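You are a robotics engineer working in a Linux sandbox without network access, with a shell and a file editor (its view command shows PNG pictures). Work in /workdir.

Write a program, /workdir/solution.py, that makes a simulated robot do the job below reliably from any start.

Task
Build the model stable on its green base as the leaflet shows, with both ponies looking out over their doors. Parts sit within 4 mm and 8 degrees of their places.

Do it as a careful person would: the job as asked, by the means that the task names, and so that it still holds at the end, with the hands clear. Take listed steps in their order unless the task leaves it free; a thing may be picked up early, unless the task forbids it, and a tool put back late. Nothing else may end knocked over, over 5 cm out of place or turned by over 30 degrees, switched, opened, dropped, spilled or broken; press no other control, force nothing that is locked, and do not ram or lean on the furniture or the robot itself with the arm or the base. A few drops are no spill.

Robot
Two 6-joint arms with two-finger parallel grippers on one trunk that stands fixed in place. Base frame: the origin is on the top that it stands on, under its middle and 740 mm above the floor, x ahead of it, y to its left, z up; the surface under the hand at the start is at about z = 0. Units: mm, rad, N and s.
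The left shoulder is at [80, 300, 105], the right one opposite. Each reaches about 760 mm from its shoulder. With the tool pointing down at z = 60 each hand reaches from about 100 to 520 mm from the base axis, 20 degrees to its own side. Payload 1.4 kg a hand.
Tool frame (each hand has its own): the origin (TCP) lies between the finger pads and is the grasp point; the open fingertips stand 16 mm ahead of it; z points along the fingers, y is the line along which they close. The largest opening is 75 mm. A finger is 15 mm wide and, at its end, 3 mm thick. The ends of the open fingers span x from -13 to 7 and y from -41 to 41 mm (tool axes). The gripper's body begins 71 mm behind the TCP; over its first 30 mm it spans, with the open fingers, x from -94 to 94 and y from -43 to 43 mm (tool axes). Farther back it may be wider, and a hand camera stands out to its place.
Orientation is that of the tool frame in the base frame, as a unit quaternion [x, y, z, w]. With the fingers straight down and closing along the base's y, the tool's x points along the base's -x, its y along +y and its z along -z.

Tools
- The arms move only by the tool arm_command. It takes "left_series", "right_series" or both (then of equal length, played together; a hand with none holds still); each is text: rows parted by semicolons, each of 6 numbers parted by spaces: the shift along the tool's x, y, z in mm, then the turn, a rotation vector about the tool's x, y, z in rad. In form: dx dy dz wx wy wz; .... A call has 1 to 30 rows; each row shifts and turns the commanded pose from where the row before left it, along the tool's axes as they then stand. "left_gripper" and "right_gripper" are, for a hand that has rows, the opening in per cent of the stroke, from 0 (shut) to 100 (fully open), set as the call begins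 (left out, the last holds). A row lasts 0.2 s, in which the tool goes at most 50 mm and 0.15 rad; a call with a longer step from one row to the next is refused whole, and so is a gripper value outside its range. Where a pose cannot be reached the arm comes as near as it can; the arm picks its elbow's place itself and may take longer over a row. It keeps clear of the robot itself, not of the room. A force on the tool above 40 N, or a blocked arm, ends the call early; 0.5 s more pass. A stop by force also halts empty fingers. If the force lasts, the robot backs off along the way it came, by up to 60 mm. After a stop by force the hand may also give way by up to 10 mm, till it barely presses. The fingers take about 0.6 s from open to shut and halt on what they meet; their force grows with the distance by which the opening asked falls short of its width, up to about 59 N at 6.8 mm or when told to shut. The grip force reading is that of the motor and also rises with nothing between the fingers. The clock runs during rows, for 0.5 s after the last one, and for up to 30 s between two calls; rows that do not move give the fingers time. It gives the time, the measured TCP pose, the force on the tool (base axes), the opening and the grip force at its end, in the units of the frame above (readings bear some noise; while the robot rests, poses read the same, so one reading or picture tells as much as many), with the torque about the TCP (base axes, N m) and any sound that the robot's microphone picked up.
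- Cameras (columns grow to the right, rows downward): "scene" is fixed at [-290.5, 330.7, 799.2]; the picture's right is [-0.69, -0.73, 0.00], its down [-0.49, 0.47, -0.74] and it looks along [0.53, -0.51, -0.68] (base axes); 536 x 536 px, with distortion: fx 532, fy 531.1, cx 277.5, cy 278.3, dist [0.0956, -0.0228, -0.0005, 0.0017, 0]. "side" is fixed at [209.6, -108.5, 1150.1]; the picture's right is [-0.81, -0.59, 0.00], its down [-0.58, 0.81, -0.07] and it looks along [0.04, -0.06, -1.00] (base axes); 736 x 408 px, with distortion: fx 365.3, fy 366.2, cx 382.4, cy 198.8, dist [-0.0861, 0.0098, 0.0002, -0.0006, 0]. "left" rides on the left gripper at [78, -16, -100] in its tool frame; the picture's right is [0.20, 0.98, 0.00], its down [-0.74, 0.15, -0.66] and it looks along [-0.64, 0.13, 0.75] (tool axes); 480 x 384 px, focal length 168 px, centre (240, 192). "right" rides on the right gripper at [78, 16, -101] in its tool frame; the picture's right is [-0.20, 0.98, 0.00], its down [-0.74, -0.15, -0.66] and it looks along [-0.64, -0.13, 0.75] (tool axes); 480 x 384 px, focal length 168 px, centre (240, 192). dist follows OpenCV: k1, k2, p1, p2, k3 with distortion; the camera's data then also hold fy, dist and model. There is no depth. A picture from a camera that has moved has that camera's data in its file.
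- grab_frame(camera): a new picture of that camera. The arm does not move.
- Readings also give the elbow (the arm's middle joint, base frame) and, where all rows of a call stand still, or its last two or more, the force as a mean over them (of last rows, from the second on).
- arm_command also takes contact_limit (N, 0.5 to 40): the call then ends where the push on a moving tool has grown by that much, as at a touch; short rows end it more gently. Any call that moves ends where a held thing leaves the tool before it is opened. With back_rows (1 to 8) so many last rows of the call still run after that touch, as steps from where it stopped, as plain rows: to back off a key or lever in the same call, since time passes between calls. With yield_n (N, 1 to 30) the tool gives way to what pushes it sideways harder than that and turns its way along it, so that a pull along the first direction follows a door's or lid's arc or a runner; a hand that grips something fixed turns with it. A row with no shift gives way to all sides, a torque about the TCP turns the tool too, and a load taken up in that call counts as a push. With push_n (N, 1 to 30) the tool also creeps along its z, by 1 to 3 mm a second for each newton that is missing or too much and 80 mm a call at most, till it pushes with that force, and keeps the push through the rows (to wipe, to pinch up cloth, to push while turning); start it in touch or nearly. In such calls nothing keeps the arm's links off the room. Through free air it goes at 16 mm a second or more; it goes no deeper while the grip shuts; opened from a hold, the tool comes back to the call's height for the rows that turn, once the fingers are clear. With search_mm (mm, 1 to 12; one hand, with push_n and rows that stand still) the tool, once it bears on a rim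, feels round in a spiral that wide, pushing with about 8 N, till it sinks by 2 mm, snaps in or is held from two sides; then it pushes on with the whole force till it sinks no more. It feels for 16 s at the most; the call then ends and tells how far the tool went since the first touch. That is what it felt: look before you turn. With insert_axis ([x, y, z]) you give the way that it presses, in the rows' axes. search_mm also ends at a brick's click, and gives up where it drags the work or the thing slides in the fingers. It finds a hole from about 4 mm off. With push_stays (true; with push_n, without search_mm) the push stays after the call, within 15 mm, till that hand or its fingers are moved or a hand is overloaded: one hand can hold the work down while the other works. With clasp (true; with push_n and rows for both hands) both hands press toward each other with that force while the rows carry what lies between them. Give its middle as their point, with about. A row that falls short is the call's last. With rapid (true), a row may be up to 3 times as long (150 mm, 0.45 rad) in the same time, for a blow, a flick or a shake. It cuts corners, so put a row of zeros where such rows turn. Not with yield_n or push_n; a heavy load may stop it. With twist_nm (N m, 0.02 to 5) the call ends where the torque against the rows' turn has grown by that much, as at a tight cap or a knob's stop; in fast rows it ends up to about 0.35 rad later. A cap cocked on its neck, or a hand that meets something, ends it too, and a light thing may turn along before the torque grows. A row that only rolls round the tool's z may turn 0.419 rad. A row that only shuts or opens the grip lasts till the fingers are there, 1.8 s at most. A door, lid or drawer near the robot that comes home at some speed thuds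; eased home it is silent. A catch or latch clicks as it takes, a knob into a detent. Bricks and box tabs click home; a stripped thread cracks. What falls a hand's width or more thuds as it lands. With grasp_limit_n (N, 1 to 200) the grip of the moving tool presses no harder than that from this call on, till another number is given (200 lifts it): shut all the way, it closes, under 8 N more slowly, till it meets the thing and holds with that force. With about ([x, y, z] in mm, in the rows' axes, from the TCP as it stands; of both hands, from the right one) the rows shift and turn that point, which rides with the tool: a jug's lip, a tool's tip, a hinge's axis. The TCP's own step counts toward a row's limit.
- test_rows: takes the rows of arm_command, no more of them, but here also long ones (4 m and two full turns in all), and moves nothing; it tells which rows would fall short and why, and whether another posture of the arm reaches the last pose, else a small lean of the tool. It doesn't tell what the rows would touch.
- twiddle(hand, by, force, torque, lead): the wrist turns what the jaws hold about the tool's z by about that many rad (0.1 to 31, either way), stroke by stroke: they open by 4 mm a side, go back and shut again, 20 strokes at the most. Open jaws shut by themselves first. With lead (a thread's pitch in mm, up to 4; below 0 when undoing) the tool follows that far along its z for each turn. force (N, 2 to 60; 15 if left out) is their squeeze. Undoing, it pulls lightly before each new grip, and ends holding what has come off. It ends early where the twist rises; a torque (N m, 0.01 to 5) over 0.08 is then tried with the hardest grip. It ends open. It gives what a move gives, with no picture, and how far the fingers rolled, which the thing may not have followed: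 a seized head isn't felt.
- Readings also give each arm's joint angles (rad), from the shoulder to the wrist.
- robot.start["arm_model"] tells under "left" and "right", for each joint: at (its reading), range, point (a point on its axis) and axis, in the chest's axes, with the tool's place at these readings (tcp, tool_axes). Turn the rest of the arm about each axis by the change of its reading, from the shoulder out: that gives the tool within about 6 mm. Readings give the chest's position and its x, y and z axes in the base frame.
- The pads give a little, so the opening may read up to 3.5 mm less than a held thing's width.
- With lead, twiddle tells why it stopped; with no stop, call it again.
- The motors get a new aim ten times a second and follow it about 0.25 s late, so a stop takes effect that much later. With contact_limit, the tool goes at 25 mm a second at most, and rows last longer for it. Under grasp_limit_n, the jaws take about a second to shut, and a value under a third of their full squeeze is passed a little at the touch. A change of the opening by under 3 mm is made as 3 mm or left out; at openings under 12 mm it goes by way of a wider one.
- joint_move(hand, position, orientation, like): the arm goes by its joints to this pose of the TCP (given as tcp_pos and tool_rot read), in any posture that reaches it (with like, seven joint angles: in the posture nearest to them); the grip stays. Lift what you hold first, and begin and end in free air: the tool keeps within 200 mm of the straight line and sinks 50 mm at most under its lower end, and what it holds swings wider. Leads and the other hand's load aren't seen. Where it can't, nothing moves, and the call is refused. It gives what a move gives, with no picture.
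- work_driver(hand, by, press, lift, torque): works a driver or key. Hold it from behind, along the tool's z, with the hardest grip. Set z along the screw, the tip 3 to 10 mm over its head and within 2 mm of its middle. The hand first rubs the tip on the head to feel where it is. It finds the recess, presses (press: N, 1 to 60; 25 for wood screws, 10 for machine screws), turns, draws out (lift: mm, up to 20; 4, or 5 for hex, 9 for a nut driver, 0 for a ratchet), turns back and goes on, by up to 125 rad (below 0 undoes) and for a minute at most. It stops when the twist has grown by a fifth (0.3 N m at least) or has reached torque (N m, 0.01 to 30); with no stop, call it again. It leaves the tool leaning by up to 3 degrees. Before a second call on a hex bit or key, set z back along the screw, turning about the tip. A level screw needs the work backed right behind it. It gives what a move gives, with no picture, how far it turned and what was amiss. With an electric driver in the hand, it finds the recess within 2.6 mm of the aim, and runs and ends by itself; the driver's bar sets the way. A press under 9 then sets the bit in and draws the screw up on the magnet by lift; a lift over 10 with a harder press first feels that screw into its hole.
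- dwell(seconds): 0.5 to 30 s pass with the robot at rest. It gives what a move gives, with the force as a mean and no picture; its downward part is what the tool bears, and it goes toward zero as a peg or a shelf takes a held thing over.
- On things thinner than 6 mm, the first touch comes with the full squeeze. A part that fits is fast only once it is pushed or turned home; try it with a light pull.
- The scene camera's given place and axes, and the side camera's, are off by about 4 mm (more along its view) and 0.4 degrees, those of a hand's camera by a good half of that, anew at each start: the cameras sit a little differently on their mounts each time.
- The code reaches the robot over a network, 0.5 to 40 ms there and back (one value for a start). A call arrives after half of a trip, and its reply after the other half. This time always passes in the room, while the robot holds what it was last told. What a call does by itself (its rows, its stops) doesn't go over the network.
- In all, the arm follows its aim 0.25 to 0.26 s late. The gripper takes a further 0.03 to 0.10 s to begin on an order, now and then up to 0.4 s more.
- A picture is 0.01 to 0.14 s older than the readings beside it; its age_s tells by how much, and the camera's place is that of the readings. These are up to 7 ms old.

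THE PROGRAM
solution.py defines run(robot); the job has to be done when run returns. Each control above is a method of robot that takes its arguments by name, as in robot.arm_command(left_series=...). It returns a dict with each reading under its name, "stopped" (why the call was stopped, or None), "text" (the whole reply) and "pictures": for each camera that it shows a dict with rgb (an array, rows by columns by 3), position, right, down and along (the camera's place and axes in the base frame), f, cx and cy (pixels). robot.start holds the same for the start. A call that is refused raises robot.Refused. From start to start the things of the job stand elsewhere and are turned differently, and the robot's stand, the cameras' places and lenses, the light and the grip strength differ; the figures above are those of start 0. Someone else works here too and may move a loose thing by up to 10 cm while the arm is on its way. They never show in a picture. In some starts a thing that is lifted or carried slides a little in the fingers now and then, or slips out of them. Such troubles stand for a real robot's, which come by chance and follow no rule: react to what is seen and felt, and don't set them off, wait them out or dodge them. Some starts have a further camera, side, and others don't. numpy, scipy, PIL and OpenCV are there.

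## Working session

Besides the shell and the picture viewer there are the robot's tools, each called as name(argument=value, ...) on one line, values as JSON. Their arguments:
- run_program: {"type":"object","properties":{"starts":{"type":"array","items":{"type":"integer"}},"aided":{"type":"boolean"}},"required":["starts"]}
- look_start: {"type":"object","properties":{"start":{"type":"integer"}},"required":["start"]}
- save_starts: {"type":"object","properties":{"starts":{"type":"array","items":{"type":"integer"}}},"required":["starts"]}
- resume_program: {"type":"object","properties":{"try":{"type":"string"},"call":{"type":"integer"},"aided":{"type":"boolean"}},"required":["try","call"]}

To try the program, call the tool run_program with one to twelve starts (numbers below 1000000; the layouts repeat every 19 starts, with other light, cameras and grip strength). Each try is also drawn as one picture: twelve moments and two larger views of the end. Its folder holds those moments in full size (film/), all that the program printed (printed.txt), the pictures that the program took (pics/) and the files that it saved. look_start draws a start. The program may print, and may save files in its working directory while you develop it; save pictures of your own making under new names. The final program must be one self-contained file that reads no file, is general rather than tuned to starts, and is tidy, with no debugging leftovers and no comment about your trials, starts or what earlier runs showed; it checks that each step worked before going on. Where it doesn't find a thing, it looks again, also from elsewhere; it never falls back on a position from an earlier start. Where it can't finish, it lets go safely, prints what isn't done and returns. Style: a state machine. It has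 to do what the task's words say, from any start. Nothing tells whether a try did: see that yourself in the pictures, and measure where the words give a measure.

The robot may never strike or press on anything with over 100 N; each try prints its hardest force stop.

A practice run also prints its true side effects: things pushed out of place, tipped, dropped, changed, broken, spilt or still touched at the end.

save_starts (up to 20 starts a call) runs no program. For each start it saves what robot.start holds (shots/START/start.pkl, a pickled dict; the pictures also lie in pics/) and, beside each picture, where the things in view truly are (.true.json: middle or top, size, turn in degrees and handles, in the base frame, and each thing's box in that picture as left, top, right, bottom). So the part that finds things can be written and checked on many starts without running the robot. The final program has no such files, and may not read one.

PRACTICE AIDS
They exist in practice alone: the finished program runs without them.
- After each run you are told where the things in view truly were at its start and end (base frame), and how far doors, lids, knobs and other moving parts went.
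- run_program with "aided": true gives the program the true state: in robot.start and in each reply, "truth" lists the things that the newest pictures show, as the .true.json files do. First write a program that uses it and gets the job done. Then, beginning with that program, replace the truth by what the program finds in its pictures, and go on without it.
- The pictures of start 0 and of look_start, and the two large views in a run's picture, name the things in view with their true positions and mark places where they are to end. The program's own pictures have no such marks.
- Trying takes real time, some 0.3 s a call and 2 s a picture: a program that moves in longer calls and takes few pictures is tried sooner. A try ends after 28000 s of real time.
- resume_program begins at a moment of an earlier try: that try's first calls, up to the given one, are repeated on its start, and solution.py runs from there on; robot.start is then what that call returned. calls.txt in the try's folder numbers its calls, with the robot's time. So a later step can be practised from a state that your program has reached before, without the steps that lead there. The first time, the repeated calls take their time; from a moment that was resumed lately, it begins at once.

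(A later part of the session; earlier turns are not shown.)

```bash
cd /workdir; cat src/10_math.py src/20_shapes.py src/30_vision.py
```

```text
"""Builds the model stable as its leaflet shows.

Lengths are in mm and angles in rad. Poses are 4 x 4 matrices, in the robot's base frame unless said otherwise.
"""
import contextlib
import functools
import itertools

import cv2
import numpy as np
from scipy.linalg import expm
from scipy.spatial import ConvexHull
from scipy.spatial.transform import Rotation

DEG = np.pi / 180
UP = np.array([0.0, 0.0, 1.0])
norm = np.linalg.norm


# ---------------------------------------------------------------- poses

def pose(R=np.eye(3), p=(0, 0, 0)):
    T = np.eye(4)
    T[:3, :3], T[:3, 3] = R, p
    return T


def shift(x=0.0, y=0.0, z=0.0):
    return pose(p=(x, y, z))


def rot_x(a):
    c, s = np.cos(a), np.sin(a)
    return np.array([[1, 0, 0, 0], [0, c, -s, 0], [0, s, c, 0], [0, 0, 0, 1]])


def rot_y(a):
    c, s = np.cos(a), np.sin(a)
    return np.array([[c, 0, s, 0], [0, 1, 0, 0], [-s, 0, c, 0], [0, 0, 0, 1]])


def rot_z(a):
    c, s = np.cos(a), np.sin(a)
    return np.array([[c, -s, 0, 0], [s, c, 0, 0], [0, 0, 1, 0], [0, 0, 0, 1]])


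def flat(x, y, yaw, z=0.0):
    """An upright pose."""
    return shift(x, y, z) @ rot_z(yaw)


def span(a, b):
    """The upright pose midway between two points, with its x from a to b."""
    x, y, z = (a + b) / 2
    return flat(x, y, np.arctan2(b[1] - a[1], b[0] - a[0]), z)


def twist(d):
    """The pose for a shift d[:3] and a rotation vector d[3:]."""
    return pose(cv2.Rodrigues(np.array(d[3:], float))[0], d[:3])


def untwist(T):
    return np.r_[T[:3, 3], Rotation.from_matrix(T[:3, :3]).as_rotvec()]


def inverse(T):
    return pose(T[:3, :3].T, -T[:3, :3].T @ T[:3, 3])


def apply(T, points):
    return np.asarray(points, float) @ T[:3, :3].T + T[:3, 3]


def about(point, T):
    """The motion T, carried out about a point instead of the origin."""
    return pose(p=point) @ T @ pose(p=-np.asarray(point, float))


def skew(v):
    return np.array([[0, -v[2], v[1]], [v[2], 0, -v[0]], [-v[1], v[0], 0]])


def adjoint(T):
    """Turns a small twist in the frame T into the same motion in the outer frame."""
    A = np.zeros((6, 6))
    A[:3, :3] = A[3:, 3:] = T[:3, :3]
    A[:3, 3:] = skew(T[:3, 3]) @ T[:3, :3]
    return A


def heading(T):
    return np.arctan2(T[1, 0] - T[0, 1], T[0, 0] + T[1, 1])


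def lean(T):
    return np.arccos(np.clip(T[2, 2], -1, 1))


def wrap(a):
    return (a + np.pi) % (2 * np.pi) - np.pi


def apart(A, B):
    """The distance and the angle between two poses."""
    cosine = (np.sum(A[:3, :3] * B[:3, :3]) - 1) / 2
    return norm(A[:3, 3] - B[:3, 3]), np.arccos(np.clip(cosine, -1, 1))


def line(A, B, mm=10.0, rad=0.05):
    """Poses along the straight way from A to B, without A."""
    turn, way = untwist(inverse(A) @ B)[3:], B[:3, 3] - A[:3, 3]
    count = max(1, int(np.ceil(max(norm(way) / mm, norm(turn) / rad))))
    return [pose(p=way * k / count) @ A @ twist(np.r_[0, 0, 0, turn * k / count]) for k in range(1, count + 1)]


# ---------------------------------------------------------------- the arms' kinematics

SIDES = {"left": 1.0, "right": -1.0}
UPPER_ARM, FOREARM, WRIST, TOOL = 264.0, np.array([-60.0, 0.0, 245.0]), 74.0, np.array([44.0, 0.0, 166.3])
JOINT_AXES = (2, 1, 1, 1, 0, 2)
JOINT_LOW = np.array([-2.5, -1.5359, 0.45, -1.5359, -1.5359, -2.0595])
JOINT_HIGH = np.array([2.5, 2.0595, 3.054, 1.5359, 1.5359, 2.0595])
SHOULDERS = {side: np.array([60.0, 300.0 * sign, 105.0]) for side, sign in SIDES.items()}


def links(shoulder, q):
    """The frames of the six joints and that of the tool."""
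    steps = (pose(p=shoulder) @ rot_z(q[0]), shift(20) @ rot_y(q[1]), shift(z=UPPER_ARM) @ rot_y(q[2]),
             pose(p=FOREARM) @ rot_y(q[3]), shift(z=WRIST) @ rot_x(q[4]), rot_z(q[5]), pose(p=TOOL))
    return list(itertools.accumulate(steps, np.matmul))


def forward(shoulder, q):
    return links(shoulder, q)[-1]


def solve(shoulder, T, margin=0.0):
    """The joint angles for a pose of the tool, or None if they are not that far within their limits."""
    wrist = T[:3, 3] - T[:3, :3] @ TOOL - shoulder
    yaw = np.arctan2(wrist[1], wrist[0])
    M = rot_z(-yaw) @ T
    pitch = np.arctan2(M[0, 2], M[2, 2]) % (2 * np.pi)
    r, z = np.hypot(wrist[0], wrist[1]) - 20 - WRIST * np.sin(pitch), wrist[2] - WRIST * np.cos(pitch)
    forearm = np.hypot(FOREARM[0], FOREARM[2])
    cosine = (r * r + z * z - UPPER_ARM ** 2 - forearm ** 2) / (2 * UPPER_ARM * forearm)
    if abs(cosine) > 1:
        return None
    bend = np.arccos(cosine)
    upper = np.arctan2(r, z) - np.arctan2(forearm * np.sin(bend), UPPER_ARM + forearm * cosine)
    elbow = bend + np.arctan2(-FOREARM[0], FOREARM[2])
    q = np.array([yaw, upper, elbow, pitch - upper - elbow, -np.arcsin(np.clip(M[1, 2], -1, 1)),
                  np.arctan2(M[1, 0], M[1, 1])])
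    return q if slack(q) >= margin else None


def slack(q):
    """How far the nearest joint is from its limit."""
    return min((q - JOINT_LOW).min(), (JOINT_HIGH - q).min())


def joint_motions(shoulder, q):
    """The tool's twist in the base frame for a turn of each joint (6 x 6)."""
    frames = np.array(links(shoulder, q)[:6])
    axes = frames[np.arange(6), :3, JOINT_AXES]
    return np.vstack([np.cross(frames[:, :3, 3], axes).T, axes.T])
# ---------------------------------------------------------------- shapes

PAINTS = {
    "table": (202, 163, 112), "rack": (195, 165, 120), "rack side": (150, 118, 76), "hole": (70, 50, 25),
    "grass": (112, 152, 92), "grass side": (62, 80, 46), "socket": (50, 68, 42), "straw": (182, 160, 88),
    "white": (170, 168, 164), "white top": (228, 228, 226), "groove": (76, 75, 73),
    "red": (118, 45, 40), "red top": (190, 78, 80), "tan": (120, 94, 58), "tan top": (235, 208, 155),
    "green": (42, 68, 46), "green top": (76, 120, 94), "bars": (55, 50, 48), "slate": (88, 94, 106),
    "water": (105, 165, 220), "zinc": (195, 197, 203), "zinc side": (80, 72, 60), "gold": (150, 110, 25),
    "finger": (56, 56, 57), "paper": (205, 203, 195), "brown coat": (105, 52, 28), "grey coat": (170, 167, 162),
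    "unknown": (128, 128, 128),
}
PAINT = {name: index for index, name in enumerate(PAINTS)}
ROUGH = PAINT["brown coat"]  # From this paint on, faces are too inexact to have edges that count.


class Shape:
    """Painted faces (a corner and two sides, turning left when seen from outside), edges, and boxes that fill it."""

    def __init__(self):
        self.faces, self.three, self.paints, self.edges, self.solids = [], [], [], [], []
        self.corners = self.telling = None

    def face(self, corner, u, v, paint, three=False):
        self.faces.append(np.array([corner, u, v], float))
        self.three.append(three)
        self.paints.append(PAINT[paint])

    def outline(self, points):
        self.edges += [np.array([a, b], float) for a, b in zip(points, np.roll(points, -1, 0))]

    def polygon(self, points, paint):
        points = np.array(points, float)
        for b, c in zip(points[1:], points[2:]):
            self.face(points[0], b - points[0], c - points[0], paint, three=True)
        self.outline(points)

    def patch(self, corner, u, v, paint):
        self.face(corner, u, v, paint)
        self.outline(np.array(corner) + np.array([np.zeros(3), u, np.add(u, v), v]))

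    def box(self, low, high, paint, top=None, holes=(), solid=True):
        """A box; each hole in its top is (x, y, length, width, depth, the walls' paint, the floor's)."""
        low, size = np.array(low, float), np.subtract(high, low)
        sides = np.diag(size)
        for k in range(3):
            u, v = sides[(k + 1) % 3], sides[(k + 2) % 3]
            self.patch(low, v, u, paint)
            if k < 2:
                self.patch(low + sides[k], u, v, paint)
        self.pierced_top(low, high, top or paint, holes)
        if solid:
            self.solid(low, high)
        return self

    def pierced_top(self, low, high, paint, holes):
        spans = [(x - dx / 2, x + dx / 2, y - dy / 2, y + dy / 2) for x, y, dx, dy, *_ in holes]
        for y0, y1 in itertools.pairwise(sorted({low[1], high[1], *(y for span in spans for y in span[2:])})):
            cuts = sorted(x for span in spans if span[2] < (y0 + y1) / 2 < span[3] for x in span[:2])
            for x0, x1 in np.reshape([low[0], *cuts, high[0]], (-1, 2)):
                self.face((x0, y0, high[2]), (x1 - x0, 0, 0), (0, y1 - y0, 0), paint)
        for (x0, x1, y0, y1), (*_, depth, wall, floor) in zip(spans, holes):
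            rim = np.array([(x0, y0, high[2]), (x1, y0, high[2]), (x1, y1, high[2]), (x0, y1, high[2])])
            for a, b in zip(rim, np.roll(rim, -1, 0)):
                self.patch(a, b - a, -depth * UP, wall)
            self.face(rim[0] - depth * UP, rim[1] - rim[0], rim[3] - rim[0], floor)

    def hull(self, points, paint):
        """The convex hull of some points."""
        points = np.array(points, float)
        hull = ConvexHull(points)
        for corners, plane in zip(points[hull.simplices], hull.equations):
            outward = np.cross(corners[1] - corners[0], corners[2] - corners[0]) @ plane[:3] > 0
            self.polygon(corners if outward else corners[::-1], paint)
        return self

    def solid(self, low, high, T=np.eye(4)):
        self.solids.append((T @ pose(p=np.add(low, high) / 2), np.subtract(high, low) / 2))
        return self

    def dots(self, count, random):
        """Random points of its telling paints: places, normals as long as the area that each stands for, paints."""
        normals = np.cross(self.faces[:, 1], self.faces[:, 2]) * (1 - self.three[:, None] / 2)
        areas = norm(normals, axis=1)
        areas *= (normals[:, 2] > -0.9 * areas) & np.isin(self.paints, self.telling)
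        face = random.choice(len(areas), count, p=areas / areas.sum())
        parts = random.random((count, 2))
        parts = np.where((self.three[face] * parts.sum(1) > 1)[:, None], 1 - parts, parts)
        places = self.faces[face, 0] + np.einsum("nk,nkj->nj", parts, self.faces[face, 1:])
        return places, normals[face] / areas[face, None] * areas.sum() / count, self.paints[face]

    def done(self, *telling):
        """Ends the description; the telling paints are those by which the shape is sought."""
        self.telling = [PAINT[paint] for paint in telling]
        self.faces, self.paints = np.array(self.faces), np.array(self.paints)
        self.three = np.array(self.three, np.float32)
        unique = {tuple(sorted(map(tuple, np.round(edge, 4)))): edge for edge in self.edges}
        self.edges = np.array(list(unique.values()))
        self.corners = np.array(list(itertools.product(*zip(self.edges.min((0, 1)), self.edges.max((0, 1))))))
        return self


# The kit. Each part's origin is the middle of its underside; the stable's front is the base's -y.
BASE_TOP, SOCKET_DEPTH, RECESS_DEPTH, RACK_TOP, RACK_FLOOR = 16.0, 11.0, 4.3, 19.5, 5.0
POST_HEIGHT, PANEL_HALF, WALL_HEIGHT, DOOR_HEIGHT = 117.0, 50.5, 100.0, 56.0
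SOCKETS = [(x, y) for y in (80, -30) for x in (-110, 0, 110)]
STALLS, TROUGH_PLACE = [(-55, 25), (55, 25)], (55, -72)
POST_HOLES, VANE_HOLE = [48.0 * (k - 2.5) for k in range(6)], 163.2
PANEL_SLOTS = [39.0 * (3 - k) for k in range(7)]
CUPOLA_HALF, CUPOLA_TOP = 13.0, 72.0


def base_shape():
    holes = [(x, y, 18.8, 18.8, SOCKET_DEPTH, "socket", "socket") for x, y in SOCKETS]
    holes += [(x, y, 29.4, 59.4, RECESS_DEPTH, "socket", "grass") for x, y in STALLS]
    holes += [(*TROUGH_PLACE, 51.4, 23.4, RECESS_DEPTH, "socket", "grass")]
    return Shape().box((-130, -97, 0), (130, 97, BASE_TOP), "grass side", "grass", holes).done("grass")


def post_rack_shape():
    depth = RACK_TOP - RACK_FLOOR
    holes = [(x, 0, 20.4, 20.4, depth, "hole", "hole") for x in POST_HOLES] + [(VANE_HOLE, 0, 7.4, 7.4, depth, "hole", "hole")]
    return Shape().box((-139, -24, 0), (177, 24, RACK_TOP), "rack side", "rack", holes).done("rack", "rack side")


def panel_rack_shape():
    holes = [(0, y, 104.5, 7.2, RACK_TOP - RACK_FLOOR, "hole", "hole") for y in PANEL_SLOTS]
    return Shape().box((-58.1, -135.4, 0), (58.1, 135.4, RACK_TOP), "rack side", "rack", holes).done()


def post_shape():
    shape = Shape().box((-9, -9, 0), (9, 9, SOCKET_DEPTH), "white", solid=False)
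    shape.box((-4.1, -4.1, SOCKET_DEPTH), (4.1, 4.1, POST_HEIGHT), "groove", "white top", solid=False)
    for x, y in itertools.product((-9, 2.85), repeat=2):
        shape.box((x, y, SOCKET_DEPTH), (x + 6.15, y + 6.15, POST_HEIGHT), "white", "white top", solid=False)
    return shape.solid((-9, -9, 0), (9, 9, POST_HEIGHT)).done("white")


def panel_shape(paint, height, prints, *telling):
    """A panel with prints (half width, bottom, top, paint) on both faces, each over the one before."""
    shape = Shape().box((-PANEL_HALF, -2.5, 0), (PANEL_HALF, 2.5, height), paint, paint + " top")
    for layer, (half, bottom, top, colour) in enumerate(prints, 1):
        for sign in (1, -1):
            shape.patch((-half * sign, -(2.5 + 0.01 * layer) * sign, bottom), (2 * half * sign, 0, 0),
                        (top - bottom) * UP, colour)
    return shape.done(*telling)


def roof_shape():
    shape, half, wide, eave, ridge, slab = Shape(), 130.0, 78.0, 10.5, 47.0, 2.6
    for sign in (1, -1):
        slope, along = np.array([0, -wide * sign, eave - ridge]), (2 * half * sign, 0, 0)
        shape.patch((-half * sign, 0, ridge), slope, along, "slate")
        shape.patch((-half * sign, -wide * sign, eave), -slab * UP, along, "slate")
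        shape.patch((half * sign, 0, ridge), slope, -slab * UP, "slate")
        shape.patch((half * sign, 0, ridge), -slab * UP, slope * [1, -1, 1], "slate")
        shape.polygon([(126.7 * sign, -76 * sign, 8), (126.7 * sign, 76 * sign, 8), (126.7 * sign, 0, 44)], "red")
        shape.solid((-half, -86, -10), (half, 0, 0),
                    rot_z(np.pi * (sign < 0)) @ shift(z=ridge) @ rot_x(np.arctan2(ridge - eave, wide)))
    shape.box((-127, -72, 0), (127, 72, 8), "white")
    return shape.box((-CUPOLA_HALF, -CUPOLA_HALF, 38), (CUPOLA_HALF, CUPOLA_HALF, CUPOLA_TOP), "white", "white top",
                     [(0, 0, 7, 7, 14, "groove", "groove")]).done("slate")


def trough_shape():
    shape = Shape().box((-25, -11, 0), (25, 11, 20), "zinc side", "zinc")
    shape.patch((-22.8, -8.8, 20.01), (45.6, 0, 0), (0, 17.6, 0), "water")
    return shape.done("water")


def wall_shape():
    return panel_shape("red", WALL_HEIGHT, [(50.4, 95.2, 99.9, "white"), (17.2, 53, 82.5, "white"),
                                            (14.5, 55.5, 80, "unknown")], "red", "red top")


def divider_shape():
    return panel_shape("tan", WALL_HEIGHT, [(42.5, 59.2, 92.5, "bars")])


def door_shape():
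    return panel_shape("green", DOOR_HEIGHT, [(44, 0, 55, "white"), (38, 5, 50, "unknown")], "green top")


def leaflet_shape():
    """A card that leans back on its stand; its origin is the middle of its lower edge."""
    shape, slope = Shape(), np.array([151.0, 0, 262.0])
    shape.patch((0, 212.4, 0), (0, -424.8, 0), 0.4 * slope, "paper")
< truncated lines 354-490 >
... = np.array([paint for _, paint, _ in sides])
        distinct = norm(TONES[paints[1]] - TONES[paints[0]], axis=1) > 0.3
        keep = (own & (abs(depth) < 2e-4)).any(0) & (depth < 1e-3).all(0)
        if any_background:
            keep &= (distinct | (paints >= ROUGH).any(0)) & ((paints < ROUGH) | ~own).all(0)
        else:
            keep &= distinct & (paints < ROUGH).all(0)
            for step in (-2.5, 2.5):
                keep[keep] = self.cast(pixels[keep] + step * normals[keep])[1] < ROUGH
        return Edges(self.view, *(values[keep] for values in (points, normals, paints.T, item)))


class Edges:
    """Points at which a picture should show an edge, and the search for these edges."""
    STEP = 0.5

    def __init__(self, view, points, normals, paints, item):
        self.view, self.points, self.normals, self.paints, self.item = view, points, normals, paints, item
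        self.offsets = self.profiles = self.strength = None

    def slopes(self):
        """How far each point moves along its normal in the picture for a twist in the camera's frame."""
        depth = self.points[:, 2:]
        inward = -np.sum(self.normals * self.points[:, :2], 1, keepdims=True) / depth
        gradient = np.hstack([self.normals, inward]) * self.view.focal / depth
        return np.hstack([gradient, np.cross(self.points, gradient)])

    def scan(self, reach):
        """Reads the picture across each edge; strength is 1 where the colour changes as much as expected."""
        steps = np.arange(-reach - 2.5, reach + 2.6, self.STEP)
        across = self.view.project(self.points)[:, None] + steps[:, None] * self.normals[:, None]
        sideways = (self.normals[:, ::-1] * [1, -1])[:, None]
        self.profiles = sum(self.view.colours(across + k * sideways) for k in (-1, 0, 1)) / 3
        tones = tone(self.profiles)
        contrast = TONES[self.paints[:, 1]] - TONES[self.paints[:, 0]]
        expected = contrast / np.sum(contrast ** 2, 1, keepdims=True)
        self.strength = np.einsum("nsk,nk->ns", tones[:, 7:-3] - tones[:, 3:-7], expected)
        self.offsets = steps[5:-5]

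    def locate(self, expected, reach):
        """The offset and strength of the best edge near each expected offset."""
        away = (self.offsets - expected[:, None]) / reach
        best = (np.minimum(self.strength, 1) + 0.1 * self.strength - 0.3 * away ** 2 - 9 * (abs(away) > 1)).argmax(1)
        rows, middle, around = np.arange(len(best))[:, None], best[:, None] + 5, np.arange(-4, 5)
        light = (self.profiles[rows, middle + np.arange(-5, 6)] / 255) ** 2.2
        rise = np.einsum("nsk,nk->ns", light[:, 2:] - light[:, :-2], light[:, 8] - light[:, 2])
        rise = np.maximum(rise - 0.5 * rise[:, 2:-2].max(1, keepdims=True), 0) + 1e-9
        return self.offsets[best] + self.STEP * (rise @ around) / rise.sum(1), self.strength[rows[:, 0], best]


def match_outline(view, shape, seen, others, root, random):
    """Seeks a shape near a pose in the camera's frame, even where it has moved far in the picture. The columns of root
    are its likely twists in its own frame. Tells the best twist and how much more of the outline shows after it."""
    tones = tone(view.rgb)

    def shown(edges, own, twists, blur):
        """How well each edge point shows, with the right paints on its sides, after each of these twists."""
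        moved = own @ Rotation.from_rotvec(twists[:, 3:]).as_matrix().transpose(0, 2, 1) + twists[:, None, :3]
        pixels = view.project(apply(seen, moved))
        sides = np.array([cv2.remap(tones, (pixels + step * edges.normals).astype(np.float32), None, cv2.INTER_LINEAR,
                                    borderMode=cv2.BORDER_REPLICATE) for step in (-blur, blur)])
        paints = edges.paints.T[:, None]
        miss = np.sum(((sides - TONES[paints]) * (0.7, 0.7, 0.4)) ** 2, -1) * (paints < ROUGH)
        return np.tanh(norm(sides[1] - sides[0], axis=2) / (0.4 * blur)) / np.prod(1 + miss, 0)

    def climb(best, widths):
        T = seen @ twist(root @ best)
        edges = Render(view, [(shape, T)] + others).edges([0], 1.5, any_background=True)
        if len(edges.item) < 20:
            return best, 0.0
        own, best = apply(inverse(T), edges.points), best[None]
        weights = (0.3 + norm(edges.slopes() @ adjoint(T) @ root, axis=1)) ** 0.7
        for width in widths:
            steps = width * random.normal(size=(400, root.shape[1])) * random.random((400, 1))
            tries = np.vstack([best, best[random.integers(len(best), size=400)] + steps])
            scores = shown(edges, own, tries @ root.T, 0.8 + 0.6 * width) @ weights / weights.sum()
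            scores -= 0.002 * np.sum(tries ** 2, 1)
            best = tries[np.argsort(-scores)[:10]]
        return best[0], scores.max()

    best = start = np.zeros(root.shape[1])
    for widths in ((2.5, 1.5, 0.8, 0.4, 0.2), (0.8, 0.4, 0.2, 0.1), (0.1, 0.05)):
        best, score = climb(best, widths)
    return root @ best, score - climb(start, (0.1, 0.05))[1]


# ---------------------------------------------------------------- what is known of the room

class Frame:
    """A frame whose pose in its parent's is estimated, with a shape if it is a thing."""
    size = 6

    def __init__(self, name, parent, local, shape=None):
        self.name, self.parent, self.local, self.shape = name, parent, local, shape
        self.slot = None

    @property
    def world(self):
        return self.local if self.parent is None else self.parent.world @ self.local

    def chain(self):
        return [self] + ([] if self.parent is None else self.parent.chain())

    def motions(self):
        """Its twist in the base frame for each of its errors, which are twists in its parent's frame."""
        return np.eye(6) if self.parent is None else adjoint(self.parent.world)

    def root(self, spread):
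        """The errors that go with standard deviations along its own axes."""
        return adjoint(self.local) * spread

    def correct(self, change):
        self.local = expm(np.block([[skew(change[3:]), change[:3, None]], [np.zeros(4)]])) @ self.local


class Tool(Frame):
    """A hand's true frame. Its joints read wrong by a constant, a sag and some play, and its shoulder is a little off."""
    size = 21
    PLAY = np.array([2.5, 2.0, 2.5, 2.5, 5.0, 3.0]) * 1e-3
    SPREAD = np.r_[3, 3, 3, 0.008, 0.008, 0.008, 0.045, 0.02, 0.045, np.full(6, 0.005), PLAY]
    # The constant errors turn a hand that points down in mid-reach, but hardly shift its fingertips.
    SHIFTS = np.hstack([np.eye(3), -joint_motions((-338, 0, -20), (0, 0.44, 1.29, 1.42, 0, 0))[:3], np.zeros((3, 12))])

    def __init__(self, side):
        super().__init__(side + " hand", None, np.eye(4))
        self.side, self.errors, self.angles = side, np.zeros(self.size), np.zeros(6)

    @property
    def shoulder(self):
        return SHOULDERS[self.side] + self.SHIFTS @ self.errors

    def gains(self, angles):
        """How the errors add to the joint angles in this posture."""
        motions = joint_motions(self.shoulder, angles)
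        weight = apply(forward(self.shoulder, angles), (-40, 0, -110))
        levers = -(motions[2] + motions[3] * weight[1] - motions[4] * weight[0]) / [1, 300, 300, 150, 150, 150]
        return np.hstack([np.zeros((6, 3)), np.eye(6), np.diag(levers), np.eye(6)])

    def true_angles(self, angles):
        return angles + self.gains(angles) @ self.errors

    def read_angles(self, true):
        return true - self.gains(true) @ self.errors

    def set_angles(self, angles):
        self.angles = angles
        self.local = forward(self.shoulder, self.true_angles(angles))

    def motions(self):
        motions = joint_motions(self.shoulder, self.true_angles(self.angles)) @ self.gains(self.angles)
        motions[:3] += self.SHIFTS
        return motions

    def root(self, spread):
        return np.diag(spread)

    def correct(self, change):
        self.errors = self.errors + change
        self.set_angles(self.angles)


class Estimate:
    """A Kalman filter over all frames, fed with the edges that pictures show."""
    PIXEL_NOISE = 0.8

    def __init__(self):
        self.frames, self.covariance = [], np.zeros((0, 0))
        self.random = np.random.default_rng(0)

    def add(self, frame, spread):
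        start = len(self.covariance)
        frame.slot = slice(start, start + frame.size)
        self.frames.append(frame)
        self.covariance = np.pad(self.covariance, (0, frame.size))
        self.loosen(frame, spread)
        return frame

    def loosen(self, frame, spread, own_axes=True):
        self.widen(frame, frame.root(spread) if own_axes else np.diag(spread))

    def widen(self, frame, root):
        self.covariance[frame.slot, frame.slot] += root @ root.T

    def put(self, frame, parent, local, spread, own_axes=True):
        """Forgets what was known of a frame and gives it a new parent and pose."""
        frame.parent, frame.local = parent, local
        self.covariance[frame.slot], self.covariance[:, frame.slot] = 0, 0
        self.loosen(frame, spread, own_axes)

    def remember(self):
        return self.covariance.copy(), [{**vars(frame)} for frame in self.frames]

    def recall(self, memory):
        self.covariance = memory[0].copy()
        for frame, state in zip(self.frames, memory[1]):
            vars(frame).update(state)

    def joints_read(self, tool, angles):
        """The play of a joint is drawn anew as far as the arm has moved."""
        moved = abs(angles - tool.angles)
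        kept = np.where(moved > 5e-4, 0.8, 0.98) * np.exp(-norm(moved) / 0.3)
        play = slice(tool.slot.stop - 6, tool.slot.stop)
        self.covariance[play] *= kept[:, None]
        self.covariance[:, play] *= kept
        self.covariance[play, play] += np.diag(tool.PLAY ** 2 * (1 - kept ** 2))
        tool.errors = tool.errors * np.r_[np.ones(tool.size - 6), kept]
        tool.set_angles(angles)

    def motions(self, frame, seen_from):
        """The twist of a frame in the frame seen_from, for each of the filter's states."""
        result = np.zeros((6, len(self.covariance)))
        for sign, chain in ((1, frame.chain()), (-1, seen_from.chain())):
            for link in chain:
                result[:, link.slot] += sign * link.motions()
        return adjoint(inverse(seen_from.world)) @ result

    def spread(self, frame, seen_from):
        """The standard deviations of a frame's pose against another, along its own axes."""
        motions = self.motions(seen_from, frame)
        return np.sqrt(np.maximum(np.diag(motions @ self.covariance @ motions.T), 0))

    def correct(self, change):
        for frame in self.frames:
            if change[frame.slot].any():
                frame.correct(change[frame.slot])

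    def observe(self, view, camera, things, others):
        """Fits the things to a picture; others only hide them. Tells how much of each thing's outline was found."""
        values, vectors = np.linalg.eigh(self.covariance)
        root = vectors[:, values > 1e-12] * np.sqrt(values[values > 1e-12])
        state, information = np.zeros(root.shape[1]), np.eye(root.shape[1])
        for turn in range(3):
            edges = self.expected_edges(view, camera, things, others)
            if len(edges.item) < 5:
                break
            effect = self.effect(edges, camera, things) @ root
            reach = np.clip(np.ceil(3 * np.percentile(norm(effect, axis=1), 80)), 3, 24) if turn == 0 else 5 - turn
            edges.scan(reach + 2)
            step = self.search(edges, effect) if turn == 0 else np.zeros(len(state))
            step, information = self.refine(edges, effect, state, step, (4.0, 2.5, 2.0)[turn])
            self.correct(root @ step)
            state += step
        self.covariance = root @ np.linalg.solve(information, root.T)
        return self.support(view, camera, things, others)

    @staticmethod
    def expected_edges(view, camera, things, others):
        back = inverse(camera.world)
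        render = Render(view, [(thing.shape, back @ thing.world) for thing in things + others])
        return render.edges(list(range(len(things))))

    def effect(self, edges, camera, things):
        """How far each edge point moves in the picture for each of the filter's states."""
        slopes, effect = edges.slopes(), np.zeros((len(edges.item), len(self.covariance)))
        for k in np.unique(edges.item):
            effect[edges.item == k] = slopes[edges.item == k] @ self.motions(things[k], camera)
        return effect

    def search(self, edges, effect):
        """Tries many likely states at once and narrows in on the one that meets the most edges."""
        values, vectors = np.linalg.eigh(effect.T @ effect)
        vectors = vectors[:, values > 100][:, -14:]
        shifts = (effect @ vectors / edges.STEP).astype(np.float32)
        gain = np.clip(edges.strength, 0, 0.8).astype(np.float32)
        rows, middle = np.arange(len(gain)) * gain.shape[1], gain.shape[1] // 2
        best = np.zeros((1, vectors.shape[1]))
        for width in (1.2, 0.6, 0.4, 0.25, 0.15, 0.1, 0.05):
            moved = self.random.normal(size=(400, best.shape[1])) * (self.random.random((400, best.shape[1])) < 0.6)
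            tries = np.vstack([best, best[self.random.integers(len(best), size=400)] + width * moved])
            blur = 0.5 + 0.3 * width * np.median(norm(shifts, axis=1))
            smooth = cv2.GaussianBlur(gain, (2 * int(2 * blur) + 1, 1), blur).ravel()
            where = np.clip(tries.astype(np.float32) @ shifts.T + (middle + 0.5), 0, 2 * middle).astype(np.int32)
            score = 0.5 * smooth[rows + where].sum(1) - 0.5 * np.sum(tries ** 2, 1)
            best = tries[np.argsort(-score)[:8]]
        return vectors @ best[0]

    def refine(self, edges, effect, state, step, reach):
        """Robust least squares on the edges' offsets."""
        for width in (reach / 2, reach / 4, 0.45):
            offsets, strength = edges.locate(effect @ step, reach)
            for _ in range(2):
                miss = (offsets - effect @ step) / width
                weights = np.clip(4 * strength - 0.6, 0, 1) / (1 + miss ** 2) ** 1.5 / self.PIXEL_NOISE ** 2
                information = effect.T @ (weights[:, None] * effect) + np.eye(len(state))
                step = np.linalg.solve(information, effect.T @ (weights * offsets) - state)
        return step, information

    def support(self, view, camera, things, others):
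        """For each thing, how many edge points should show and how many of them do."""
        edges = self.expected_edges(view, camera, things, others)
        found = np.zeros(len(edges.item), bool)
        if len(found):
            edges.scan(2)
            offsets, strength = edges.locate(np.zeros(len(found)), 1.5)
            found = (abs(offsets) < 1.0) & (strength > 0.25)
        return {thing: (np.sum(edges.item == k), np.sum(found[edges.item == k])) for k, thing in enumerate(things)}
```

```bash
cd /workdir; sed -n 180,225p src/20_shapes.py; sed -n 1,100p src/30_vision.py
```

```text
def door_shape():
    return panel_shape("green", DOOR_HEIGHT, [(44, 0, 55, "white"), (38, 5, 50, "unknown")], "green top")


def leaflet_shape():
    """A card that leans back on its stand; its origin is the middle of its lower edge."""
    shape, slope = Shape(), np.array([151.0, 0, 262.0])
    shape.patch((0, 212.4, 0), (0, -424.8, 0), 0.4 * slope, "paper")
    shape.patch((0, 212.4, 0) + 0.4 * slope, (0, -424.8, 0), 0.6 * slope, "unknown")
    return shape.solid((0, -213, 0), (90, 213, 303), rot_y(np.arctan2(slope[0], slope[2]))).done("paper")


def pony_shape(coat):
    shape = Shape().box((-29, -14, 0), (29, 14, 6.2), "straw")
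    for points in ([(-25, 6, 38), (-25, 6, 53), (-16, 9, 37), (-16, 9, 55), (22, 7, 37), (22, 7, 54)],
                   [(10, 4, 52), (24, 4, 45), (25, 2, 76), (33, 3, 66)], [(29, 3, 77), (31, 3, 65), (47, 2, 62)]):
        shape.hull(points + [(x, -y, z) for x, y, z in points], coat)
    shape.box((-36, -1.5, 24), (-25, 1.5, 55), "unknown").solid((-24, -9, 6), (23, 9, 56))
    return shape.solid((12, -4, 56), (38, 4, 79)).solid((38, -3.5, 58), (47, 3.5, 70)).done(coat, "straw")


def vane_shape():
    """A round stem under an arrow that points along x, with a horse on it."""
    ring = np.array([(np.cos(a), np.sin(a)) for a in np.arange(12) * np.pi / 6])
    shape = Shape().hull([(x, y, z) for x, y in 3 * ring for z in (0, 44.5)], "gold")
    shape.hull([(x, y, 46 + z) for y, z in 1.7 * ring[::2] for x in (-18, 15.5)], "gold")
    shape.hull([(15.5, y, 46 + z) for y, z in 4.5 * ring[::2]] + [(23, 0, 46)], "gold")
    shape.box((-15, -3, 49), (9, 3, 67), "unknown", solid=False).box((4, -1.5, 67), (16, 1.5, 75), "unknown", solid=False)
    return shape.solid((-3, -3, 0), (3, 3, 44)).solid((-18, -3, 44), (16, 3, 75)).solid((15, -4, 42), (23, 4, 50)).done("gold")


# Cuts through a finger: z, x of the camera's side, x of the back, y of the inner face and of the outer.
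FINGER = np.array([(16, 4.8, -4.3, 0, 3), (3, 5.4, -17.5, 0, 5), (-11.5, 5.4, -29.5, 0.7, 7.5),
                   (-44.8, 5.7, -60.4, 2.9, 21.3), (-52.3, 5.7, -74, 2.9, 24.3)])


def finger_shape(sign):
    cuts = [np.array([(front, inner, z), (front, outer, z), (back, min(outer, 8), z), (back, inner, z)])[::sign]
            * (1, sign, 1) for z, front, back, inner, outer in FINGER]
    shape = Shape()
    shape.polygon(cuts[0], "finger")
    for a, b in itertools.pairwise(cuts):
        for k in range(4):
            shape.polygon([a[k - 1], b[k - 1], b[k]], "finger")
            shape.polygon([a[k - 1], b[k], a[k]], "finger")
    return shape.box((-90, min(0, 27 * sign), -70), (8, max(0, 27 * sign), -52.3), "unknown").done()
# ---------------------------------------------------------------- pictures

class View:
    """One picture with its lens."""

    def __init__(self, picture):
        self.rgb = picture["rgb"].astype(np.float32)
        self.focal = picture["f"]
        self.centre = np.array([picture["cx"], picture["cy"]]) - 0.5
        self.size = np.array(self.rgb.shape[1::-1])

    def project(self, points):
        return points[..., :2] / points[..., 2:] * self.focal + self.centre

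    def rays(self, pixels):
        return np.concatenate([(pixels - self.centre) / self.focal, np.ones(pixels.shape[:-1] + (1,))], -1)

    def inside(self, pixels, border=3):
        return np.all((pixels > border) & (pixels < self.size - 1 - border), -1)

    def colours(self, pixels):
        grid = pixels.reshape(len(pixels), -1, 2).astype(np.float32)
        found = cv2.remap(self.rgb, grid, None, cv2.INTER_LINEAR, borderMode=cv2.BORDER_REPLICATE)
        return found.reshape(pixels.shape[:-1] + (3,))


def tone(rgb):
    """A colour as two chroma values and a log brightness, so that shade and exposure matter little."""
    red, green, blue = np.moveaxis(rgb + 8, -1, 0)
    total = red + green + blue
    return np.stack([4 * (red - blue) / total, 4 * (2 * green - red - blue) / total, 0.8 * np.log(total)], -1)


TONES = tone(np.array(list(PAINTS.values()), float))


class Render:
    """What a view would show of some shapes, each given with its pose in the camera's frame."""
    NEAR = 20.0

    def __init__(self, view, items):
        self.view, self.items, self.parts = view, items, []
        for index, (shape, T) in enumerate(items):
            faces = shape.faces @ T[:3, :3].T
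            faces[:, 0] += T[:3, 3]
            corners = apply(T, shape.corners)
            front = np.linalg.det(faces) < -1e-3
            if corners[:, 2].max() < self.NEAR or not front.any():
                continue
            outline = view.project(corners) if corners[:, 2].min() > 1 else np.array([[-1e9, -1e9], [1e9, 1e9]])
            planes = np.linalg.inv(faces[front].transpose(0, 2, 1)).astype(np.float32)
            self.parts.append((index, outline.min(0), outline.max(0), planes, shape.three[front], shape.paints[front]))

    def cast(self, pixels):
        """The item, paint and plane (as n with n . p = 1) that is seen at each pixel; item -1 is none."""
        rays = self.view.rays(pixels).astype(np.float32)
        nearness, planes = np.zeros(len(rays)), np.zeros((len(rays), 3))
        items, paints = np.full(len(rays), -1), np.full(len(rays), PAINT["unknown"])
        for index, low, high, faces, three, paint in self.parts:
            chosen = np.nonzero(np.all((pixels >= low) & (pixels <= high), 1))[0]
            w, a, b = (rays[chosen] @ faces[:, k].T for k in range(3))
            w[(a < 0) | (b < 0) | (a + b * three > w) | (b > w)] = 0
            face, w = w.argmax(1), w.max(1)
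            nearer = w > nearness[chosen]
            chosen, face = chosen[nearer], face[nearer]
            nearness[chosen], planes[chosen] = w[nearer], faces[face, 0]
            items[chosen], paints[chosen] = index, paint[face]
        return items, paints, planes

    def edge_points(self, wanted, spacing):
        """Evenly spaced points on the edges of these items: place, normal in the picture, item."""
        ends = np.concatenate([apply(self.items[k][1], self.items[k][0].edges) for k in wanted])
        item = np.repeat(wanted, [len(self.items[k][0].edges) for k in wanted])
        keep = ends[:, :, 2].max(1) > self.NEAR + 1
        ends, item = ends[keep], item[keep]
        way = ends[:, 1] - ends[:, 0]
        cut = np.maximum(self.NEAR - ends[:, :, 2], 0) / np.maximum(abs(way[:, 2:]), 1e-9)
        a, b = ends[:, 0] + cut[:, :1] * way, ends[:, 1] - cut[:, 1:] * way
        along = self.view.project(b) - self.view.project(a)
        length = norm(along, axis=1)
        count = np.where(length > 2.5, np.clip((length - 2) // spacing, 1, 300), 0).astype(int)
        edge = np.repeat(np.arange(len(a)), count)
        rank = np.arange(len(edge)) - np.repeat(np.cumsum(count) - count, count)
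        a, b, length = a[edge], b[edge], length[edge]
        part = (1 + (length - 2) * (rank + 0.5) / count[edge]) / length
        part = part * a[:, 2] / (part * a[:, 2] + (1 - part) * b[:, 2])
        normals = along[edge][:, ::-1] * [-1, 1] / length[:, None]
        return a + part[:, None] * (b - a), normals, item[edge]

    def edges(self, wanted, spacing=3.0, any_background=False):
        """The points of these items' edges at which two different paints are seen to meet."""
        found = self.edge_points(wanted, spacing)
        keep = self.view.inside(self.view.project(found[0]))
        points, normals, item = (values[keep] for values in found)
        pixels = self.view.project(points)
        sides = [self.cast(pixels + step * normals) for step in (-0.3, 0.3)]
        depth = np.array([np.sum(planes * points, 1) - 1 for _, _, planes in sides])
        own = np.array([items == item for items, _, _ in sides])
        paints = np.array([paint for _, paint, _ in sides])
        distinct = norm(TONES[paints[1]] - TONES[paints[0]], axis=1) > 0.3
```

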